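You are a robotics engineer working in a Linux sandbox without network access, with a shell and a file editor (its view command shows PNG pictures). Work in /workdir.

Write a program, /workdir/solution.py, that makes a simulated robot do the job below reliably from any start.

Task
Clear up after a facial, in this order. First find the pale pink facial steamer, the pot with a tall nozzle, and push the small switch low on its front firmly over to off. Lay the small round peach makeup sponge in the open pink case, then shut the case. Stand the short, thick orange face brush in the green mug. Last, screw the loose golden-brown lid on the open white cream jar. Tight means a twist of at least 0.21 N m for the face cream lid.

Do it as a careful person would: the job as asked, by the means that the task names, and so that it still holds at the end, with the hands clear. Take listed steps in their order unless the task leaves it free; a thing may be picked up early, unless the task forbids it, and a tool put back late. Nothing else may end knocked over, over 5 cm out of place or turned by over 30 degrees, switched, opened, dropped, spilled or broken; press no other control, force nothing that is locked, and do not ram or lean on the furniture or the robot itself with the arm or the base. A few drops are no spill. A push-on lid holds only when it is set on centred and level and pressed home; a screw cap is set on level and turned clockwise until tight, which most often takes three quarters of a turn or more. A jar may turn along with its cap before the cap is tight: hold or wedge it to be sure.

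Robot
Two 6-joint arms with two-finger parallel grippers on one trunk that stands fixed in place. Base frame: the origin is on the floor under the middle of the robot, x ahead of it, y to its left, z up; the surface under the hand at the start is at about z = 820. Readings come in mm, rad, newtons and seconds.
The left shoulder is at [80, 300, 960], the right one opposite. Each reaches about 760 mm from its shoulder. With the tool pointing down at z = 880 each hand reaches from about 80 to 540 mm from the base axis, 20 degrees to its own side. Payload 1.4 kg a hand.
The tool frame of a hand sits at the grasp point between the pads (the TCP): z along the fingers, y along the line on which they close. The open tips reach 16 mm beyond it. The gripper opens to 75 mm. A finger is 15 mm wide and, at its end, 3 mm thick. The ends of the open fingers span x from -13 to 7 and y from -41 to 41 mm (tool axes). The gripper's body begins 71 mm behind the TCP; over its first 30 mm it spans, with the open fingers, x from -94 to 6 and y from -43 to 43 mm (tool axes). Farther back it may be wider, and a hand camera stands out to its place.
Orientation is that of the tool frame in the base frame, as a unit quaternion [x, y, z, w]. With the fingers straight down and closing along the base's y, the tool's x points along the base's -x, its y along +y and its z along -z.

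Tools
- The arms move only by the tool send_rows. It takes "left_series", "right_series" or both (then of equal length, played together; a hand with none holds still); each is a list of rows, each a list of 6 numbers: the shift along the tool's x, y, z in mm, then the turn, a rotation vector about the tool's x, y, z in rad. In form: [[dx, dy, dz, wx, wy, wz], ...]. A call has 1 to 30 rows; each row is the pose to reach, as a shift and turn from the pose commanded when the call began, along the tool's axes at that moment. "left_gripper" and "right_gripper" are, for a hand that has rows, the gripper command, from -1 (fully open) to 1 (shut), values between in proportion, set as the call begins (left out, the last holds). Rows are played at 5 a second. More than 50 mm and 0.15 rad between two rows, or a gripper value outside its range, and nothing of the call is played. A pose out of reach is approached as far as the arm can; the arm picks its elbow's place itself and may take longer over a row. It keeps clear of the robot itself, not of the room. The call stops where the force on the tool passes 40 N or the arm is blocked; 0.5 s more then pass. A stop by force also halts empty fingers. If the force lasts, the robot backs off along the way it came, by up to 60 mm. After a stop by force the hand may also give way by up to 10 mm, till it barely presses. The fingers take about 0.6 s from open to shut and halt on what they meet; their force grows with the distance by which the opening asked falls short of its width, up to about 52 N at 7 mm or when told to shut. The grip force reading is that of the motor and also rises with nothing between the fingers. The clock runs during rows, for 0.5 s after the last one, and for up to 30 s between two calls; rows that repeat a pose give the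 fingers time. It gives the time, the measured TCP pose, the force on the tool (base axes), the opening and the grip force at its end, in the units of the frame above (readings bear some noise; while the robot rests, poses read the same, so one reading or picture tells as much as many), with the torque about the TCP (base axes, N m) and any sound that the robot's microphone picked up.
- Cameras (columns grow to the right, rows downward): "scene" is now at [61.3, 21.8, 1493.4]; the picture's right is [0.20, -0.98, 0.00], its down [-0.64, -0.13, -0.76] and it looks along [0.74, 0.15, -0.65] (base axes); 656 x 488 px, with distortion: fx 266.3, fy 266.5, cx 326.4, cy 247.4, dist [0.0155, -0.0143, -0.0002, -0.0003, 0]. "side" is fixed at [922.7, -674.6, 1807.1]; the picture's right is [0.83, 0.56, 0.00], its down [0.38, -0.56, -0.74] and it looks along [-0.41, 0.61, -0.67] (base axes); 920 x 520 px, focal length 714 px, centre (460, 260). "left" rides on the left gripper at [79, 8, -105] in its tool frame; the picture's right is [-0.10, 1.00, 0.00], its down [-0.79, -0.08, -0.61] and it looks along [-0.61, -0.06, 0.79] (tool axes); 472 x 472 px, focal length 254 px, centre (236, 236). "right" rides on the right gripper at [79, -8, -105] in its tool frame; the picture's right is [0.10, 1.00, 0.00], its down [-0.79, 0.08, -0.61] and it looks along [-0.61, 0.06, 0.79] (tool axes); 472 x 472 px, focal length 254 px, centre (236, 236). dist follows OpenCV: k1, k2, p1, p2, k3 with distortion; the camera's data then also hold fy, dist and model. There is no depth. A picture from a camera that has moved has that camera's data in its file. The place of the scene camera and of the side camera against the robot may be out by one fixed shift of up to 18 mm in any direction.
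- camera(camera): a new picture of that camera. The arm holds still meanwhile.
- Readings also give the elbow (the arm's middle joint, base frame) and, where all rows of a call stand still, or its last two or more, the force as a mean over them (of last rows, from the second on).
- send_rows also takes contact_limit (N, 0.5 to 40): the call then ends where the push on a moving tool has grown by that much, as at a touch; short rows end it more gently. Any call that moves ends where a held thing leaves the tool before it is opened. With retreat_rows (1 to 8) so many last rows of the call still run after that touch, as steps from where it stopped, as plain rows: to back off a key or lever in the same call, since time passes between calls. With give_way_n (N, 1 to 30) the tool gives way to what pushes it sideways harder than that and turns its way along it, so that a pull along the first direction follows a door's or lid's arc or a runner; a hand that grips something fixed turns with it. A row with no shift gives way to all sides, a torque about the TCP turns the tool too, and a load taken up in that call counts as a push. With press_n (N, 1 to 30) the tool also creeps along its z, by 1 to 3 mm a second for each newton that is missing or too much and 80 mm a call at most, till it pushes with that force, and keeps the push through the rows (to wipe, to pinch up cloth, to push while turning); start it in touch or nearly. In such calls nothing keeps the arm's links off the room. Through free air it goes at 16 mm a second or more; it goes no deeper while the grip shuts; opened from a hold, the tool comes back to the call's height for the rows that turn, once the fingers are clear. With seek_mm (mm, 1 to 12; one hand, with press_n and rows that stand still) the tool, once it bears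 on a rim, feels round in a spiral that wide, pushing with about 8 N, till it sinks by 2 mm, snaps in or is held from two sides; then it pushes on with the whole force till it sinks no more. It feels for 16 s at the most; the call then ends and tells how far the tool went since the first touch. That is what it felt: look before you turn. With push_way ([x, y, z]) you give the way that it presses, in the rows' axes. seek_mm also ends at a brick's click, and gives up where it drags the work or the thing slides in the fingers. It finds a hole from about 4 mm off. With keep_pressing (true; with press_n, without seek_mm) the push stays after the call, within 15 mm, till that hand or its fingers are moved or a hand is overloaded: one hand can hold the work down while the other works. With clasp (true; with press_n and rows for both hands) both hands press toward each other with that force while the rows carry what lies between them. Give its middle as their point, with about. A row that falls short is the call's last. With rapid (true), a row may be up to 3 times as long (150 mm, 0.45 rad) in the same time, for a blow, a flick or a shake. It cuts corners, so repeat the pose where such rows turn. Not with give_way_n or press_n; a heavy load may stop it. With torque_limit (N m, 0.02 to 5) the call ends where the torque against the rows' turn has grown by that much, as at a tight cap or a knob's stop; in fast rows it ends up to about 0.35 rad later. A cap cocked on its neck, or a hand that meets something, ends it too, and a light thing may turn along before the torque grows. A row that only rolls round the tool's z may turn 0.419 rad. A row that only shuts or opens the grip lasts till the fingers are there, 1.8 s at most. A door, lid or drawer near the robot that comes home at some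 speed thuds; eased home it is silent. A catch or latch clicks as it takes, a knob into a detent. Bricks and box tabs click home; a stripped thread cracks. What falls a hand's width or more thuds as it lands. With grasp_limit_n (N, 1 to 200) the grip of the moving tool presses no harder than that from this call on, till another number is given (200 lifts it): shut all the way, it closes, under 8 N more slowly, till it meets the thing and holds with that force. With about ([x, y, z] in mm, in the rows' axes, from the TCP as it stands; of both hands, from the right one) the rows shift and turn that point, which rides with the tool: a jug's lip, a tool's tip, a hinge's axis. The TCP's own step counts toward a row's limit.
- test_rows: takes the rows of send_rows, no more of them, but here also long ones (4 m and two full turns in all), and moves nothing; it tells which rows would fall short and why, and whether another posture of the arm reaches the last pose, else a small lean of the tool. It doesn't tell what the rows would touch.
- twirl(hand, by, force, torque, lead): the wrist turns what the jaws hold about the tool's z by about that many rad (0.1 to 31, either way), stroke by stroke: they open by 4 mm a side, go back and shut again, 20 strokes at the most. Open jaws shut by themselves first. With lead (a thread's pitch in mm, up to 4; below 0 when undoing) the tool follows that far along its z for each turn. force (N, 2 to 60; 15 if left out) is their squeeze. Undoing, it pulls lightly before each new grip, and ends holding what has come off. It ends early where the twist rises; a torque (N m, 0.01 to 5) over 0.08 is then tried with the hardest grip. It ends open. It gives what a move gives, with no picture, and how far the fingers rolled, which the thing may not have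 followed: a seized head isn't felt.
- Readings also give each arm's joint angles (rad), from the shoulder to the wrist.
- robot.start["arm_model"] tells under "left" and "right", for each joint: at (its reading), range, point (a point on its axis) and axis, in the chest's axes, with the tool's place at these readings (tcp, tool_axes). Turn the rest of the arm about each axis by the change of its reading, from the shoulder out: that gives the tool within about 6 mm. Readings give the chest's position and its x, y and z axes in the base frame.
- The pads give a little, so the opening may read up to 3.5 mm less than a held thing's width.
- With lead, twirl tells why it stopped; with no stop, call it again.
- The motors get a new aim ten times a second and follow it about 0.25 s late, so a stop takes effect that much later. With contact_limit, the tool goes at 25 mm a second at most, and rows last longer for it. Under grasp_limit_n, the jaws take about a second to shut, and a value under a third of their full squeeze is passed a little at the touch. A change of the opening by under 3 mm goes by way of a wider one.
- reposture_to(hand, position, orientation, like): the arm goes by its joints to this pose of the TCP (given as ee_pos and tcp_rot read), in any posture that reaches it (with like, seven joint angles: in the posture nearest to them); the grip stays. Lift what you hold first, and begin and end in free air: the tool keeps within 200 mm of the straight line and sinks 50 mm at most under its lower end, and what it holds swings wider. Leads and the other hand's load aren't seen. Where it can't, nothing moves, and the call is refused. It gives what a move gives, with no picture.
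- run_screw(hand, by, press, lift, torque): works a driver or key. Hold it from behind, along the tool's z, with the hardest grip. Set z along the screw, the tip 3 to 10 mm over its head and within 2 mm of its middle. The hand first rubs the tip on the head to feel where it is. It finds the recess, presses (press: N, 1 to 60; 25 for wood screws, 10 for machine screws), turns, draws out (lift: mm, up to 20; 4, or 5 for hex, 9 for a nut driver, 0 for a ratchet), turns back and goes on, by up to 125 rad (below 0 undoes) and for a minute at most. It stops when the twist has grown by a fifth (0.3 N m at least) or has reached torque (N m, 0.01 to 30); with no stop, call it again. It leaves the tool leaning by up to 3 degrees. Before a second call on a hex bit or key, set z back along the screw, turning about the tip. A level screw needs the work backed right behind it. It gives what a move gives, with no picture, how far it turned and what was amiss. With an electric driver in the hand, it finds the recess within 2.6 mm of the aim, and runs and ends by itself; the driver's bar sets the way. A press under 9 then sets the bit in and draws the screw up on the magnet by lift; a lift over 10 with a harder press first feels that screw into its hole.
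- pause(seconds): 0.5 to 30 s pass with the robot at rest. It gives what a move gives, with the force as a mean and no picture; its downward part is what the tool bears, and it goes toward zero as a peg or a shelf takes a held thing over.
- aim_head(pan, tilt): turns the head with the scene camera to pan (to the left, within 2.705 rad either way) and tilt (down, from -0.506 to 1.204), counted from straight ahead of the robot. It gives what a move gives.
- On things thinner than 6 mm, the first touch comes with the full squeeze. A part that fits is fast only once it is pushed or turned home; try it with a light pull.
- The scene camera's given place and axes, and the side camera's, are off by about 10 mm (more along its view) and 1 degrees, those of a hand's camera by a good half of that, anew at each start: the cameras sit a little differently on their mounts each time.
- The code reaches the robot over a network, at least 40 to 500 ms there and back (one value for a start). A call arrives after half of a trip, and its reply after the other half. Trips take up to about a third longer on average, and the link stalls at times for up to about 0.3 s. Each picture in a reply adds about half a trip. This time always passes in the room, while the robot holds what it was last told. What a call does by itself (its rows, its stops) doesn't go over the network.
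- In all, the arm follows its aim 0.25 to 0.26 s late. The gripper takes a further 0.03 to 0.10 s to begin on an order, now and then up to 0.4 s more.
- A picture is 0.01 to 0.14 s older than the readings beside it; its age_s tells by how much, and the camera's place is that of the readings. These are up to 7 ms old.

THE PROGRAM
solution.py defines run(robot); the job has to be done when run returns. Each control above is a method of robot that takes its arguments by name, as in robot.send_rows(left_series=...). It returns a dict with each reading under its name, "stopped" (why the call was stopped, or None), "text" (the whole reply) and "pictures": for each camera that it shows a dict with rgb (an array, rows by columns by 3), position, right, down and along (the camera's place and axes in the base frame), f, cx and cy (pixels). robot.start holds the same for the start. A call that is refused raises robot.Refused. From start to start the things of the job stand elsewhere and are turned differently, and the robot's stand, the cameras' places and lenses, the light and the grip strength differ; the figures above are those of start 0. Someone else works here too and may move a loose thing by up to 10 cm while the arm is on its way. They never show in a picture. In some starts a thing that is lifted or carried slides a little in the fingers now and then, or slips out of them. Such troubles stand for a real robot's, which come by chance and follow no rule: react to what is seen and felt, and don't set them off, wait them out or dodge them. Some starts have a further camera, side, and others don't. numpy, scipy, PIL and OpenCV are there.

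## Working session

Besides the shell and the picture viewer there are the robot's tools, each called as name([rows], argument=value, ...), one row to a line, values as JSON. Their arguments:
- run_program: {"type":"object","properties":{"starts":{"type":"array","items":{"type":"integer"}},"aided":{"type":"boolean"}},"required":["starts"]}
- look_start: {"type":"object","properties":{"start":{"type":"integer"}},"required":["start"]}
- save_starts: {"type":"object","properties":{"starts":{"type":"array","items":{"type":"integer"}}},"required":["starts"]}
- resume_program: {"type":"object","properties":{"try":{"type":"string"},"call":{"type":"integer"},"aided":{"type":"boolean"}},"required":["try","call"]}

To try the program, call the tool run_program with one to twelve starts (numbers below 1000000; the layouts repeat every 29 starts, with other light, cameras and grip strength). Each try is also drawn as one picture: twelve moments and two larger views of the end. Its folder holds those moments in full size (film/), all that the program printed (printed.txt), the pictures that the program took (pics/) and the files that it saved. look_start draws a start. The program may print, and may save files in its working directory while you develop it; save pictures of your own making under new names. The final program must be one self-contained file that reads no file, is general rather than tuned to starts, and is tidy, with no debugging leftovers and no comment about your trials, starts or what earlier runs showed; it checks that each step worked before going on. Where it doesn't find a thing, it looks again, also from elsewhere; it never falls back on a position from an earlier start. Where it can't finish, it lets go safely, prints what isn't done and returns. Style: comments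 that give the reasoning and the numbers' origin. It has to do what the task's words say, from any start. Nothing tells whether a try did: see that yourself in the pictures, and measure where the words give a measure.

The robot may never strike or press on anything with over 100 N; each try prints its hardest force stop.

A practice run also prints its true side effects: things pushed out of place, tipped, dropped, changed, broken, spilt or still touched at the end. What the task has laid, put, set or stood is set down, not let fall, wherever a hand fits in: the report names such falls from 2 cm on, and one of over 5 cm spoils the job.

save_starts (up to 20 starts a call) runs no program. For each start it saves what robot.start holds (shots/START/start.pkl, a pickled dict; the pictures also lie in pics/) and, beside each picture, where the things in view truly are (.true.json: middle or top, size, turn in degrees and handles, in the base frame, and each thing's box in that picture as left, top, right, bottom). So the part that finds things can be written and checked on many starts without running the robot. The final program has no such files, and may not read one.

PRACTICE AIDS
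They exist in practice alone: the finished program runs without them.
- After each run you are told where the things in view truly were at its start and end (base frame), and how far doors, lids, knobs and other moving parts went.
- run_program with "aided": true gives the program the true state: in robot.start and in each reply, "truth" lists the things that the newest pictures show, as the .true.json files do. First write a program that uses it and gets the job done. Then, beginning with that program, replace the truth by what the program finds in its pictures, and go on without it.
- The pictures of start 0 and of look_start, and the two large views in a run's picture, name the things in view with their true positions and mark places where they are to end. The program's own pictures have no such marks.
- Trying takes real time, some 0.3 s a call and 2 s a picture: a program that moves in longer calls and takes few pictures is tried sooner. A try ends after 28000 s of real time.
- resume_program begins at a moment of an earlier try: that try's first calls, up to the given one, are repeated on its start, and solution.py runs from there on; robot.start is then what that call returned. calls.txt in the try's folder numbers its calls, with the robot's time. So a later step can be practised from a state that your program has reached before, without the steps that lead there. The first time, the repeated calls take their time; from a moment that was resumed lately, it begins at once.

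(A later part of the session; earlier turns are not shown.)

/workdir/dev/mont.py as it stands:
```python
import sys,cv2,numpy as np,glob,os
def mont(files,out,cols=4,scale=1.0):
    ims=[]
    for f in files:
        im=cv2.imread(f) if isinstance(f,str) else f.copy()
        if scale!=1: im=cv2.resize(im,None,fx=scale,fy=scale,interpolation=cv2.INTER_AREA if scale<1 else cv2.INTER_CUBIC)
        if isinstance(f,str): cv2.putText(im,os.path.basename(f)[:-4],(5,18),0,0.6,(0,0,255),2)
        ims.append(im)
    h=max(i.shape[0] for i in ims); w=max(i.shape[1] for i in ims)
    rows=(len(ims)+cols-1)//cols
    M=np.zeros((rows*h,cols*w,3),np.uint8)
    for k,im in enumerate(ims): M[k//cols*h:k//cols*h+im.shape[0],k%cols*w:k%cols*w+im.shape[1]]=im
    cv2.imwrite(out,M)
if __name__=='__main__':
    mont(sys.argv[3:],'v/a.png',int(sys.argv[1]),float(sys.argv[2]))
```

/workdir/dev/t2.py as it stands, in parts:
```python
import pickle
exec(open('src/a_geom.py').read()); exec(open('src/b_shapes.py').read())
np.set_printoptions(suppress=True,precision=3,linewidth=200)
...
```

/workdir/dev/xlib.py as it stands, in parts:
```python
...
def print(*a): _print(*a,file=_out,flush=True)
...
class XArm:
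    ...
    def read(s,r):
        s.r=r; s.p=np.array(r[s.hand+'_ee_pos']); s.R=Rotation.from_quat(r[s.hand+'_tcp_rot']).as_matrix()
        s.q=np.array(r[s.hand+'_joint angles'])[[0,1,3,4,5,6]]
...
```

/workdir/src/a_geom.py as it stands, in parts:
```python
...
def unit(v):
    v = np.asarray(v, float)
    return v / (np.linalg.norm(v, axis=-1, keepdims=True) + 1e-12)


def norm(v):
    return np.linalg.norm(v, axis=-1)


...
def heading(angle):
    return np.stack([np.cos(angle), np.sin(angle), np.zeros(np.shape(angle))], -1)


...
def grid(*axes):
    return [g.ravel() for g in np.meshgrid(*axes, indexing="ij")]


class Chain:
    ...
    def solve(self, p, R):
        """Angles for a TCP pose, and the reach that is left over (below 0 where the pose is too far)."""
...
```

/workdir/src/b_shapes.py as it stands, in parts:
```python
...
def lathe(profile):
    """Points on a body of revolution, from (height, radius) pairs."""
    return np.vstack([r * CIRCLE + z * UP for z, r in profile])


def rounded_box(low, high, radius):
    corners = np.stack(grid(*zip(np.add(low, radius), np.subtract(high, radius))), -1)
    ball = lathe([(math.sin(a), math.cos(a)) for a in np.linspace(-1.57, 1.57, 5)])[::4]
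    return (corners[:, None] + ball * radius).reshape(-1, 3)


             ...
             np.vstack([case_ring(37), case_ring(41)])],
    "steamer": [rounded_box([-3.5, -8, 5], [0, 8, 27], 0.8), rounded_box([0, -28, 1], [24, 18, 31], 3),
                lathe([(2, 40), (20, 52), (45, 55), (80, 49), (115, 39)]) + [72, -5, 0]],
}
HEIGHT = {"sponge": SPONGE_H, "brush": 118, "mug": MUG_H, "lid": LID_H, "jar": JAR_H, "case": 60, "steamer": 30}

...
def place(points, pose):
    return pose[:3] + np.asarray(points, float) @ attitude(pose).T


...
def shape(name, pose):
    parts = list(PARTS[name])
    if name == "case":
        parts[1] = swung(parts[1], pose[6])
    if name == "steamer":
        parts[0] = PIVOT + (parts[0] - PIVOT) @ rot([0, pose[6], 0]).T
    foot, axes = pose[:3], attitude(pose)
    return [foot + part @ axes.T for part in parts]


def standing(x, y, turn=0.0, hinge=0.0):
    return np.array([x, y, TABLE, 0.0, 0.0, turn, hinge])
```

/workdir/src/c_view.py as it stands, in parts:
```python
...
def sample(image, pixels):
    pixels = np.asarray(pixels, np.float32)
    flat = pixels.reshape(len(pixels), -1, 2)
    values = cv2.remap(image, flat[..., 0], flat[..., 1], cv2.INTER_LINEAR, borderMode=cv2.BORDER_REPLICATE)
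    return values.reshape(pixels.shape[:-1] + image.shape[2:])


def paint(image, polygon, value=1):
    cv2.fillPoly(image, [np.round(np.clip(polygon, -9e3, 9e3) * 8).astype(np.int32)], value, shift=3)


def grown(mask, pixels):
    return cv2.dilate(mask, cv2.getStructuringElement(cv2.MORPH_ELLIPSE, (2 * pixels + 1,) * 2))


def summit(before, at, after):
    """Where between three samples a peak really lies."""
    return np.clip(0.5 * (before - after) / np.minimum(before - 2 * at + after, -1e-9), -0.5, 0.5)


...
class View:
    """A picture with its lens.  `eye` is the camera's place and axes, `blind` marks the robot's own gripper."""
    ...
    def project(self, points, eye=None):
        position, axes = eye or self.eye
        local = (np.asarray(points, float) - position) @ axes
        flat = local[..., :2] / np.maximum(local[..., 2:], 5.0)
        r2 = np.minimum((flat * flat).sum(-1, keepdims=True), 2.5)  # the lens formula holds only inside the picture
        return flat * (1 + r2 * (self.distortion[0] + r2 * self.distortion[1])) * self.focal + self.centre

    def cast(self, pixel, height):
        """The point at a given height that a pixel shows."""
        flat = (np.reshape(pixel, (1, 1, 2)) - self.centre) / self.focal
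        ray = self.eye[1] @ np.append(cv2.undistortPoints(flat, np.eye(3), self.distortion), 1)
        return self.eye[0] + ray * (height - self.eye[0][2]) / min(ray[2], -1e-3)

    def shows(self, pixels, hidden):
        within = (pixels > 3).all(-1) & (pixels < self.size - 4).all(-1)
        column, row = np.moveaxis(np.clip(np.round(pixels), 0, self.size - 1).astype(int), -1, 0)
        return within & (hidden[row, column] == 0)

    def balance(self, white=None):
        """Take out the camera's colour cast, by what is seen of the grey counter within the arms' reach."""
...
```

```bash
cd /workdir && python3 - <<'E'
s=open('src/b_shapes.py').read()
s=s.replace('''    "steamer": [rounded_box([-3.5, -8, 5], [0, 8, 27], 0.8), rounded_box([0, -28, 1], [24, 18, 31], 3),
                lathe([(2, 40), (20, 52), (45, 55), (80, 49), (115, 39)]) + [72, -5, 0]],
}''','''    "switch": [rounded_box([-3.5, -8, 5], [0, 8, 27], 0.8), rounded_box([0, -28, 1], [24, 18, 31], 3)],
    "steamer": [lathe([(2, 40), (20, 52), (45, 55), (80, 49), (115, 39)]) + [72, -5, 0],
                rounded_box([0, -28, 1], [24, 18, 31], 3)],
}''')
s=s.replace('"case": 60, "steamer": 30}','"case": 60, "switch": 30,\n          "steamer": 115}')
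s=s.replace('if name == "steamer":','if name == "switch":')
open('src/b_shapes.py','w').write(s)
E
cat > src/d_find.py <<'E'
# ------------------------------------------------------------------------------------------- matching outlines

LAYERED = ("jar", "switch")  # their first parts show against the later ones; other things show as one patch
# How far a fit may stray from its first guess.  Height and tilt are left some freedom because the camera's own
# pose is not yet exact.
FREEDOM = np.array([30, 30, 8, 0.03, 0.03, 0.3, 0.08])
NUDGE = np.array([0.1, 0.1, 0.1, 0.002, 0.002, 0.002, 0.002])


def hulls(view, name, pose):
    return [cv2.convexHull(view.project(part).astype(np.float32))[:, 0] for part in shape(name, pose)]


def silhouette(view, name, pose, corner, size):
    patch = np.zeros(size[::-1], np.float32)
    for index, hull in list(enumerate(hulls(view, name, pose)))[::-1]:
        paint(patch, hull - corner, float(name != "switch" or index > 0))  # the white rocker is a hole in its box
    return patch


class Sighting:
    """Points on a thing's expected outline, each with the nearest fitting edge in the picture."""

    def __init__(self, view, name, pose, hidden, colour, reach):
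        self.view, self.name, self.pose, self.overlap = view, name, pose, 0.0
        self.trace(hidden)
        self.weight = np.zeros(len(self.pixels))
        if len(self.pixels):
            self.snap(colour, reach)

    def trace(self, hidden):
        parts = [self.view.project(part).astype(np.float32) for part in shape(self.name, self.pose)]
        rings = [cv2.convexHull(part, returnPoints=False).ravel() for part in parts]
        first, rows = 0, []
        for index, (part, ring) in enumerate(zip(parts, rings)):
            side = part[np.roll(ring, -1)] - part[ring]
            run = np.append(0, np.cumsum(norm(side)))
            at = np.arange(0.5, run[-1], max(1.5, run[-1] / 90))
            k = np.searchsorted(run, at) - 1
            share = (at - run[k]) / (run[k + 1] - run[k])
            pixels = part[ring[k]] + share[:, None] * side[k]
            keep = self.view.shows(pixels, hidden)
            for other in range(index if self.name in LAYERED else len(parts)):
                if other != index:
                    hull = parts[other][rings[other]]
                    keep &= np.array([cv2.pointPolygonTest(hull, p.tolist(), True) < -0.7 for p in pixels], bool)
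            sign = np.full(len(k), -1 if self.name == "switch" and index == 0 else 1)
            outward = unit(side[k][:, ::-1] * [1, -1]) * sign[:, None]
            rows.append(np.column_stack([first + ring[k], first + np.roll(ring, -1)[k], share, pixels, outward])[keep])
            first += len(part)
        rows = np.vstack(rows)
        self.ends, self.share = rows[:, :2].astype(int), rows[:, 2:3]
        self.pixels, self.normals = rows[:, 3:5], rows[:, 5:]

    def snap(self, colour, reach):
        """Move each point along its normal to the sharpest edge that has the thing's colour on its inner side."""
        steps = np.arange(-reach - 3, reach + 3.1, 0.5)
        lines = self.pixels[:, None] + steps[:, None] * self.normals[:, None]
        aside = self.normals[:, None, ::-1] * [1, -1]
        profile = sum(sample(self.view.contrast, lines + k * aside) for k in (-1, 0, 1)) / 3
        slope = norm(profile[:, 6:-4] - profile[:, 4:-6])
        peak = (slope[:, 1:-1] >= slope[:, :-2]) & (slope[:, 1:-1] > slope[:, 2:])
        along = sample(colour, lines)
        inner, outer = (along[:, :-12] + along[:, 3:-9]) / 2, along[:, 12:]
        fits = inner if self.name == "jar" else np.clip(inner - outer, 0, 1)  # the jar is as grey as the counter
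        score = peak * slope[:, 1:-1] * fits * np.exp(-0.5 * (steps[6:-6] / reach) ** 2)
        rows, best = np.arange(len(score)), score.argmax(1)
        shift = steps[best + 6] + 0.5 * summit(*(slope[rows, best + k] for k in range(3)))
        self.pixels = self.pixels + shift[:, None] * self.normals
        self.weight = np.clip(score[rows, best] / 0.02 - 0.3, 0, 1)  # the counter's mottling stays under 0.01

    def misses(self, pose, eye=None):
        points = np.vstack(shape(self.name, pose))
        points = points[self.ends[:, 0]] * (1 - self.share) + points[self.ends[:, 1]] * self.share
        return ((self.view.project(points, eye) - self.pixels) * self.normals).sum(-1)

    def slopes(self, pose, eye=None):
        base = self.misses(pose, eye)
        return np.column_stack([(self.misses(pose + d, eye) - base) / d.sum() for d in np.diag(NUDGE)])

    def trust(self, misses, scale=0.7):
        return self.weight / (1 + (misses / scale) ** 2) ** 2

    def settle(self, guess, freedom, scale):
        J = self.slopes(self.pose) * freedom
        for _ in range(3):
            misses = self.misses(self.pose)
            w = self.trust(misses, scale)
            step = np.linalg.solve(J.T @ (J * w[:, None]) + np.eye(7),
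                                   -J.T @ (w * misses) - (self.pose - guess) / freedom)
            self.pose = self.pose + step * freedom

    @property
    def support(self):
        """The share of the visible outline that lies on edges."""
        return (self.weight * (abs(self.misses(self.pose)) < 1.0)).mean() if len(self.weight) >= 12 else 0.0


def fit(view, name, guess, hidden, colour, freedom=FREEDOM):
    pose = guess
    for reach in (2, 2, 1.5) if name == "jar" else (7, 4, 2.5, 2):
        sighting = Sighting(view, name, pose, hidden, colour, reach)
        if sighting.weight.sum() < 8:
            return None
        sighting.settle(guess, freedom, reach / 2)
        pose = sighting.pose
    sighting.overlap = sighting.support if name == "jar" else slide(view, name, pose, hidden, colour, 0)[0]
    return sighting


def middle(name, pose):
    return place([0, 0, HEIGHT[name] / 2], pose)


def slide(view, name, pose, hidden, colour, reach):
    """Slide a thing's silhouette over the picture to where it best covers its colour: the overlap and the pose."""
    ring = np.vstack(hulls(view, name, pose))
    corner = np.floor(ring.min(0)).astype(int) - 5
    size = np.ceil(ring.max(0)).astype(int) + 6 - corner
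    if size.max() > 700:
        return 0.0, pose
    patch = silhouette(view, name, pose, corner, size)
    around = grown(patch, 4)
    window = tuple(map(int, size + 2 * reach))
    shift = np.float32([[1, 0, reach - corner[0]], [0, 1, reach - corner[1]]])
    seen = cv2.warpAffine((hidden == 0).astype(np.float32), shift, window)
    found = cv2.warpAffine(colour, shift, window) * seen
    both, expected, present = (cv2.matchTemplate(a, b, cv2.TM_CCORR) for a, b in
                               ((found, patch), (seen, patch), (found, around)))
    overlap = 2 * both / (np.maximum(expected, 0.3 * patch.sum()) + present + 5)
    row, column = np.unravel_index(overlap.argmax(), overlap.shape)
    centre = middle(name, pose)
    moved = pose.copy()
    moved[:3] += view.cast(view.project(centre) + [column - reach, row - reach], centre[2]) - centre
    return float(overlap.max()), moved


def patches(view, name, near, radius, colour):
    """Poses at which patches of a thing's colour and of about its size lie."""
    _, _, stats, centres = cv2.connectedComponentsWithStats((colour > 0.5).astype(np.uint8))
    found = []
    for area, pixel in zip(stats[1:, cv2.CC_STAT_AREA], centres[1:]):
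        if area < 25:
            continue
        pose, centre = near.copy(), np.vstack(shape(name, near)).mean(0)
        pose[:3] += view.cast(pixel, centre[2]) - centre
        if norm(pose[:2] - near[:2]) < radius:
            ratio = area / (1 + max(map(cv2.contourArea, hulls(view, name, pose))))
            if 0.15 < ratio < 8:
                found.append((abs(math.log(ratio)), pose))
    return [pose for _, pose in sorted(found, key=lambda item: item[0])[:5]]


def rims(view, near, radius, hidden, colour):
    """Poses at which the jar's outlines lie on edges: it has no colour to be found by."""
    gx, gy = (cv2.Sobel(view.contrast[..., 0], cv2.CV_32F, *d) / 8 * (hidden == 0) for d in ((1, 0), (0, 1)))
    slope, found = np.dstack([gx, gy]), []
    tile = 50.0  # within this much the outline keeps its form
    count = math.ceil(radius / tile - 0.5)
    for offset in np.column_stack(grid(*[np.arange(-count, count + 1) * tile] * 2)):
        pose = near + np.append(offset, np.zeros(5))
        if norm(offset) > radius + tile / 2 or not view.shows(view.project(middle("jar", pose)), view.blind * 0):
            continue
        outline = Sighting(view, "jar", pose, view.blind * 0, colour, 1)
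        if len(outline.ends) < 20:
            continue
        step = np.clip(norm(pose[:3] - view.eye[0]) / view.focal[0], 1.0, 2.5)
        shifts = np.column_stack(grid(*[np.arange(-tile / 2, tile / 2, step)] * 2, [0.0]))
        points = np.vstack(shape("jar", pose))
        points = (points[outline.ends[:, 0]] * (1 - outline.share) + points[outline.ends[:, 1]] * outline.share)[::2]
        pixels, normals = view.project(points + shifts[:, None]), outline.normals[::2]
        g = sample(slope, pixels)
        across, along = abs((g * normals).sum(-1)), abs((g * normals[:, ::-1] * [1, -1]).sum(-1))
        score = np.clip((across - 1.5 * along) / 0.02, -0.3, 1).mean(1)
        score *= sample(colour, pixels - 3 * normals).mean(1) ** 2
        found.append((score.max(), pose + np.append(shifts[score.argmax()], np.zeros(4))))
    return [pose for _, pose in sorted(found, key=lambda item: -item[0])[:4]]


def attitudes(name, pose):
    """The ways in which a thing can have come to rest at a place."""
    turns = np.arange(0, 360, 15) * DEG
    if name == "case":
        return [np.array([*pose[:5], turn, pose[6]]) for turn in turns]
    if name == "brush":
        centre = middle(name, pose)
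        lying = [np.array([*(centre - heading(turn) * HEIGHT[name] / 2)[:2], TABLE + 15.5, 0, 92 * DEG, turn, 0])
                 for turn in turns]
        return [standing(*centre[:2])] + lying
    return [pose]


def find(view, name, near, radius, hidden, turned=False, freedom=FREEDOM):
    """The best sighting of a thing within a radius of a pose, or None.  With `turned` any attitude is tried."""
    colour = view.colour(name) * (hidden == 0)
    if name == "jar":
        guesses = rims(view, near, radius, hidden, colour)
    else:
        seeds = [near] + patches(view, name, near, radius, colour)
        seeds = [pose for seed in seeds for pose in (attitudes(name, seed) if turned else [seed])]
        slid = sorted((slide(view, name, pose, hidden, colour, 25) for pose in seeds), key=lambda item: -item[0])
        guesses = [pose for overlap, pose in slid[:4 if turned else 2] if overlap > max(0.4, slid[0][0] - 0.1)]
    sightings = [fit(view, name, guess, hidden, colour, freedom) for guess in guesses]
    sightings = [s for s in sightings if s and s.overlap > 0.55 and s.support > 0.4
                 and norm((middle(name, s.pose) - middle(name, near))[:2]) < radius]
    return max(sightings, key=lambda s: s.overlap + s.support, default=None)
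E
cat > dev/lib.py <<'E'
import pickle,sys,glob,json,time,os
sys.path.insert(0,'/workdir/dev'); sys.path.insert(0,'/workdir')
from mont import mont
for _f in sorted(glob.glob('/workdir/src/[a-y]_*.py')): exec(compile(open(_f).read(),_f,'exec'))
np.set_printoptions(suppress=True,precision=2,linewidth=200)
def poses_of(T):
    """true poses from a list of truth entries"""
    D={}
    for t in T: D[t['name']+('_top' if 'top' in t else '')]=t
    P={}
    for k,n in(('makeup sponge','sponge'),('silicone face brush','brush'),('face cream lid','lid'),('face cream jar','jar')):
        if k in D: P[n]=standing(*D[k]['centre'][:2])
    if 'mint mug_top' in D: P['mug']=standing(*D['mint mug_top']['top'][:2],D['mint mug_top']['yaw']*DEG)
    if 'travel soap case lid' in D:
        t=D['travel soap case lid']; ax=np.array(t['axis']); yaw=math.atan2(-ax[1],-ax[0])
        c=np.array(t['pivot'])-34*heading(yaw+math.pi/2); P['case']=standing(c[0],c[1],yaw,t['now']*DEG)
    for k in('travel soap case','travel soap case_top'):
        if k in D and 'case' in P: t=D[k]; P['case'][:2]=t.get('centre',t.get('top'))[:2]
    if 'steamer switch' in D:
        t=D['steamer switch']; P['switch']=standing(*t['pivot'][:2],0,t['now']*DEG); P['steamer']=P['switch'].copy()
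    return P
def start_truth(i):
    T=[]
    for j in (i%29,i%29+29):
        for f in glob.glob(f'/workdir/shots/{j}/pics/*.true.json'): T+=json.load(open(f))['things']
    return poses_of(T)
def draw(view,items,scale=2,box=None):
    im=cv2.resize(view.rgb[...,::-1].astype(np.uint8),None,fx=scale,fy=scale,interpolation=cv2.INTER_CUBIC)
    for s in items:
        if s is None: continue
        for h in hulls(view,s.name,s.pose): cv2.polylines(im,[(((h+.5)*scale-.5)*16).astype(np.int32)],True,(255,0,0),1,cv2.LINE_AA,4)
        if hasattr(s,'pixels') and scale>2:
            for p,w in zip(s.pixels,s.weight):
                if w>.3: cv2.circle(im,tuple((((p+.5)*scale-.5)*16).astype(int).tolist()),16,(0,0,255),-1,cv2.LINE_AA,4)
    if box is not None: im=im[max(0,int(box[1]*scale)):int(box[3]*scale),max(0,int(box[0]*scale)):int(box[2]*scale)]
    return im
def crop(view,s,out=380,pad=10):
    r=np.vstack(hulls(view,s.name,s.pose)); c=(r.min(0)+r.max(0))/2; h=(r.max(0)-r.min(0)).max()/2+pad; k=out/(2*h)
    M=np.float32([[k,0,out/2-k*c[0]],[0,k,out/2-k*c[1]]])
    im=cv2.warpAffine(view.rgb[...,::-1].astype(np.uint8),M,(out,out),flags=cv2.INTER_CUBIC)
    f=lambda p:((np.asarray(p)-c)*k+out/2)*16
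    for hh in hulls(view,s.name,s.pose): cv2.polylines(im,[f(hh).astype(np.int32)],True,(255,0,0),1,cv2.LINE_AA,4)
    if hasattr(s,'pixels'):
        for p,w in zip(s.pixels,s.weight):
            if w>.3: cv2.circle(im,tuple(f(p).astype(int).tolist()),20,(0,0,255),-1,cv2.LINE_AA,4)
    return im
class Fake:
    def __init__(s,name,pose): s.name=name; s.pose=pose
E
cat > dev/t4.py <<'E'
from lib import *
ims=[]
for d,i in(('004_start0',0),('004_start4',4),('004_start23',23)):
    L=pickle.load(open(f'runs/{d}/log.pkl','rb')); T=start_truth(i)
    pic=[r['pictures']['scene'] for n,k,r in L if n=='camera' and k['camera']=='scene'][0]
    v=View(pic); v.balance(); S=[]
    for n in('steamer','sponge','case','brush','mug','lid','jar'):
        t=time.time(); s=find(v,n,standing(520,180,0,100*DEG*(n=='case')),480,v.blind,turned=n=='case'); S.append(s)
        print(i,n,None if s is None else (s.pose-T[n],round(s.overlap,2),round(s.support,2)),round(time.time()-t,2))
    ims.append(draw(v,S,3,(140,130,500,330)))
mont(ims,'v/a.png',1)
E
python3 dev/t4.py
```

```text
0 steamer (array([-5.77, 10.55, 15.78, -0.01, -0.02, -0.11, -0.16]), 0.89, np.float64(0.52)) 0.04
0 sponge (array([ 2.01,  7.28, -0.56, -0.  ,  0.  , -0.01,  0.  ]), 0.95, np.float64(1.0)) 0.02
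0 case (array([ 2.48,  5.72, -4.47,  0.  , -0.01,  6.27,  0.02]), 0.98, np.float64(0.95)) 0.27
0 brush (array([ 5.8 , 12.2 , -2.17,  0.01, -0.  , -0.01,  0.  ]), 0.81, np.float64(1.0)) 0.02
0 mug (array([-5.52,  2.23, 14.78, -0.  ,  0.01, -1.12,  0.  ]), 0.98, np.float64(1.0)) 0.01
0 lid (array([-4.66,  7.7 ,  7.73,  0.  , -0.01, -0.05,  0.  ]), 0.94, np.float64(1.0)) 0.02
0 jar (array([ 4.28, 11.24, -3.81,  0.01, -0.  , -0.04,  0.  ]), np.float64(0.81), np.float64(0.81)) 1.19
4 steamer (array([-33.57,  -5.02,  26.77,  -0.02,  -0.01,   0.04,  -0.16]), 0.9, np.float64(0.52)) 0.04
4 sponge (array([-3.83,  3.92,  1.9 , -0.  ,  0.  , -0.03,  0.  ]), 0.95, np.float64(1.0)) 0.02
4 case (array([-1.05,  0.03, -2.58, -0.  , -0.01,  6.29,  0.03]), 0.99, np.float64(0.91)) 0.38
4 brush (array([-3.21,  5.98,  1.47,  0.01,  0.02, -0.  ,  0.  ]), 0.87, np.float64(1.0)) 0.03
4 mug (array([-19.18,  -5.85,  24.17,  -0.02,   0.02,   0.52,   0.  ]), 0.96, np.float64(0.9)) 0.02
4 lid (array([-12.99,   1.94,  16.46,   0.01,  -0.02,  -0.08,   0.  ]), 0.97, np.float64(1.0)) 0.02
4 jar (array([ 5.54,  8.37, -8.03,  0.01, -0.02,  0.01,  0.  ]), np.float64(0.68), np.float64(0.68)) 1.53
23 steamer None 0.03
23 sponge (array([15.29, 14.85,  6.63,  0.  , -0.01,  0.01,  0.  ]), 0.93, np.float64(0.97)) 0.02
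23 case (array([10.67, 14.71,  5.91,  0.01, -0.01, -0.  , -0.02]), 0.97, np.float64(0.99)) 0.34
23 brush (array([17.31, 20.13,  5.12,  0.01,  0.02, -0.01,  0.  ]), 0.89, np.float64(1.0)) 0.02
23 mug None 0.02
23 lid (array([ 4.06, 15.41, 18.31,  0.01, -0.02, -0.25,  0.  ]), 0.98, np.float64(1.0)) 0.02
23 jar (array([21.97, 17.75,  0.75,  0.02, -0.02, -0.09,  0.  ]), np.float64(0.85), np.float64(0.85)) 1.37
```

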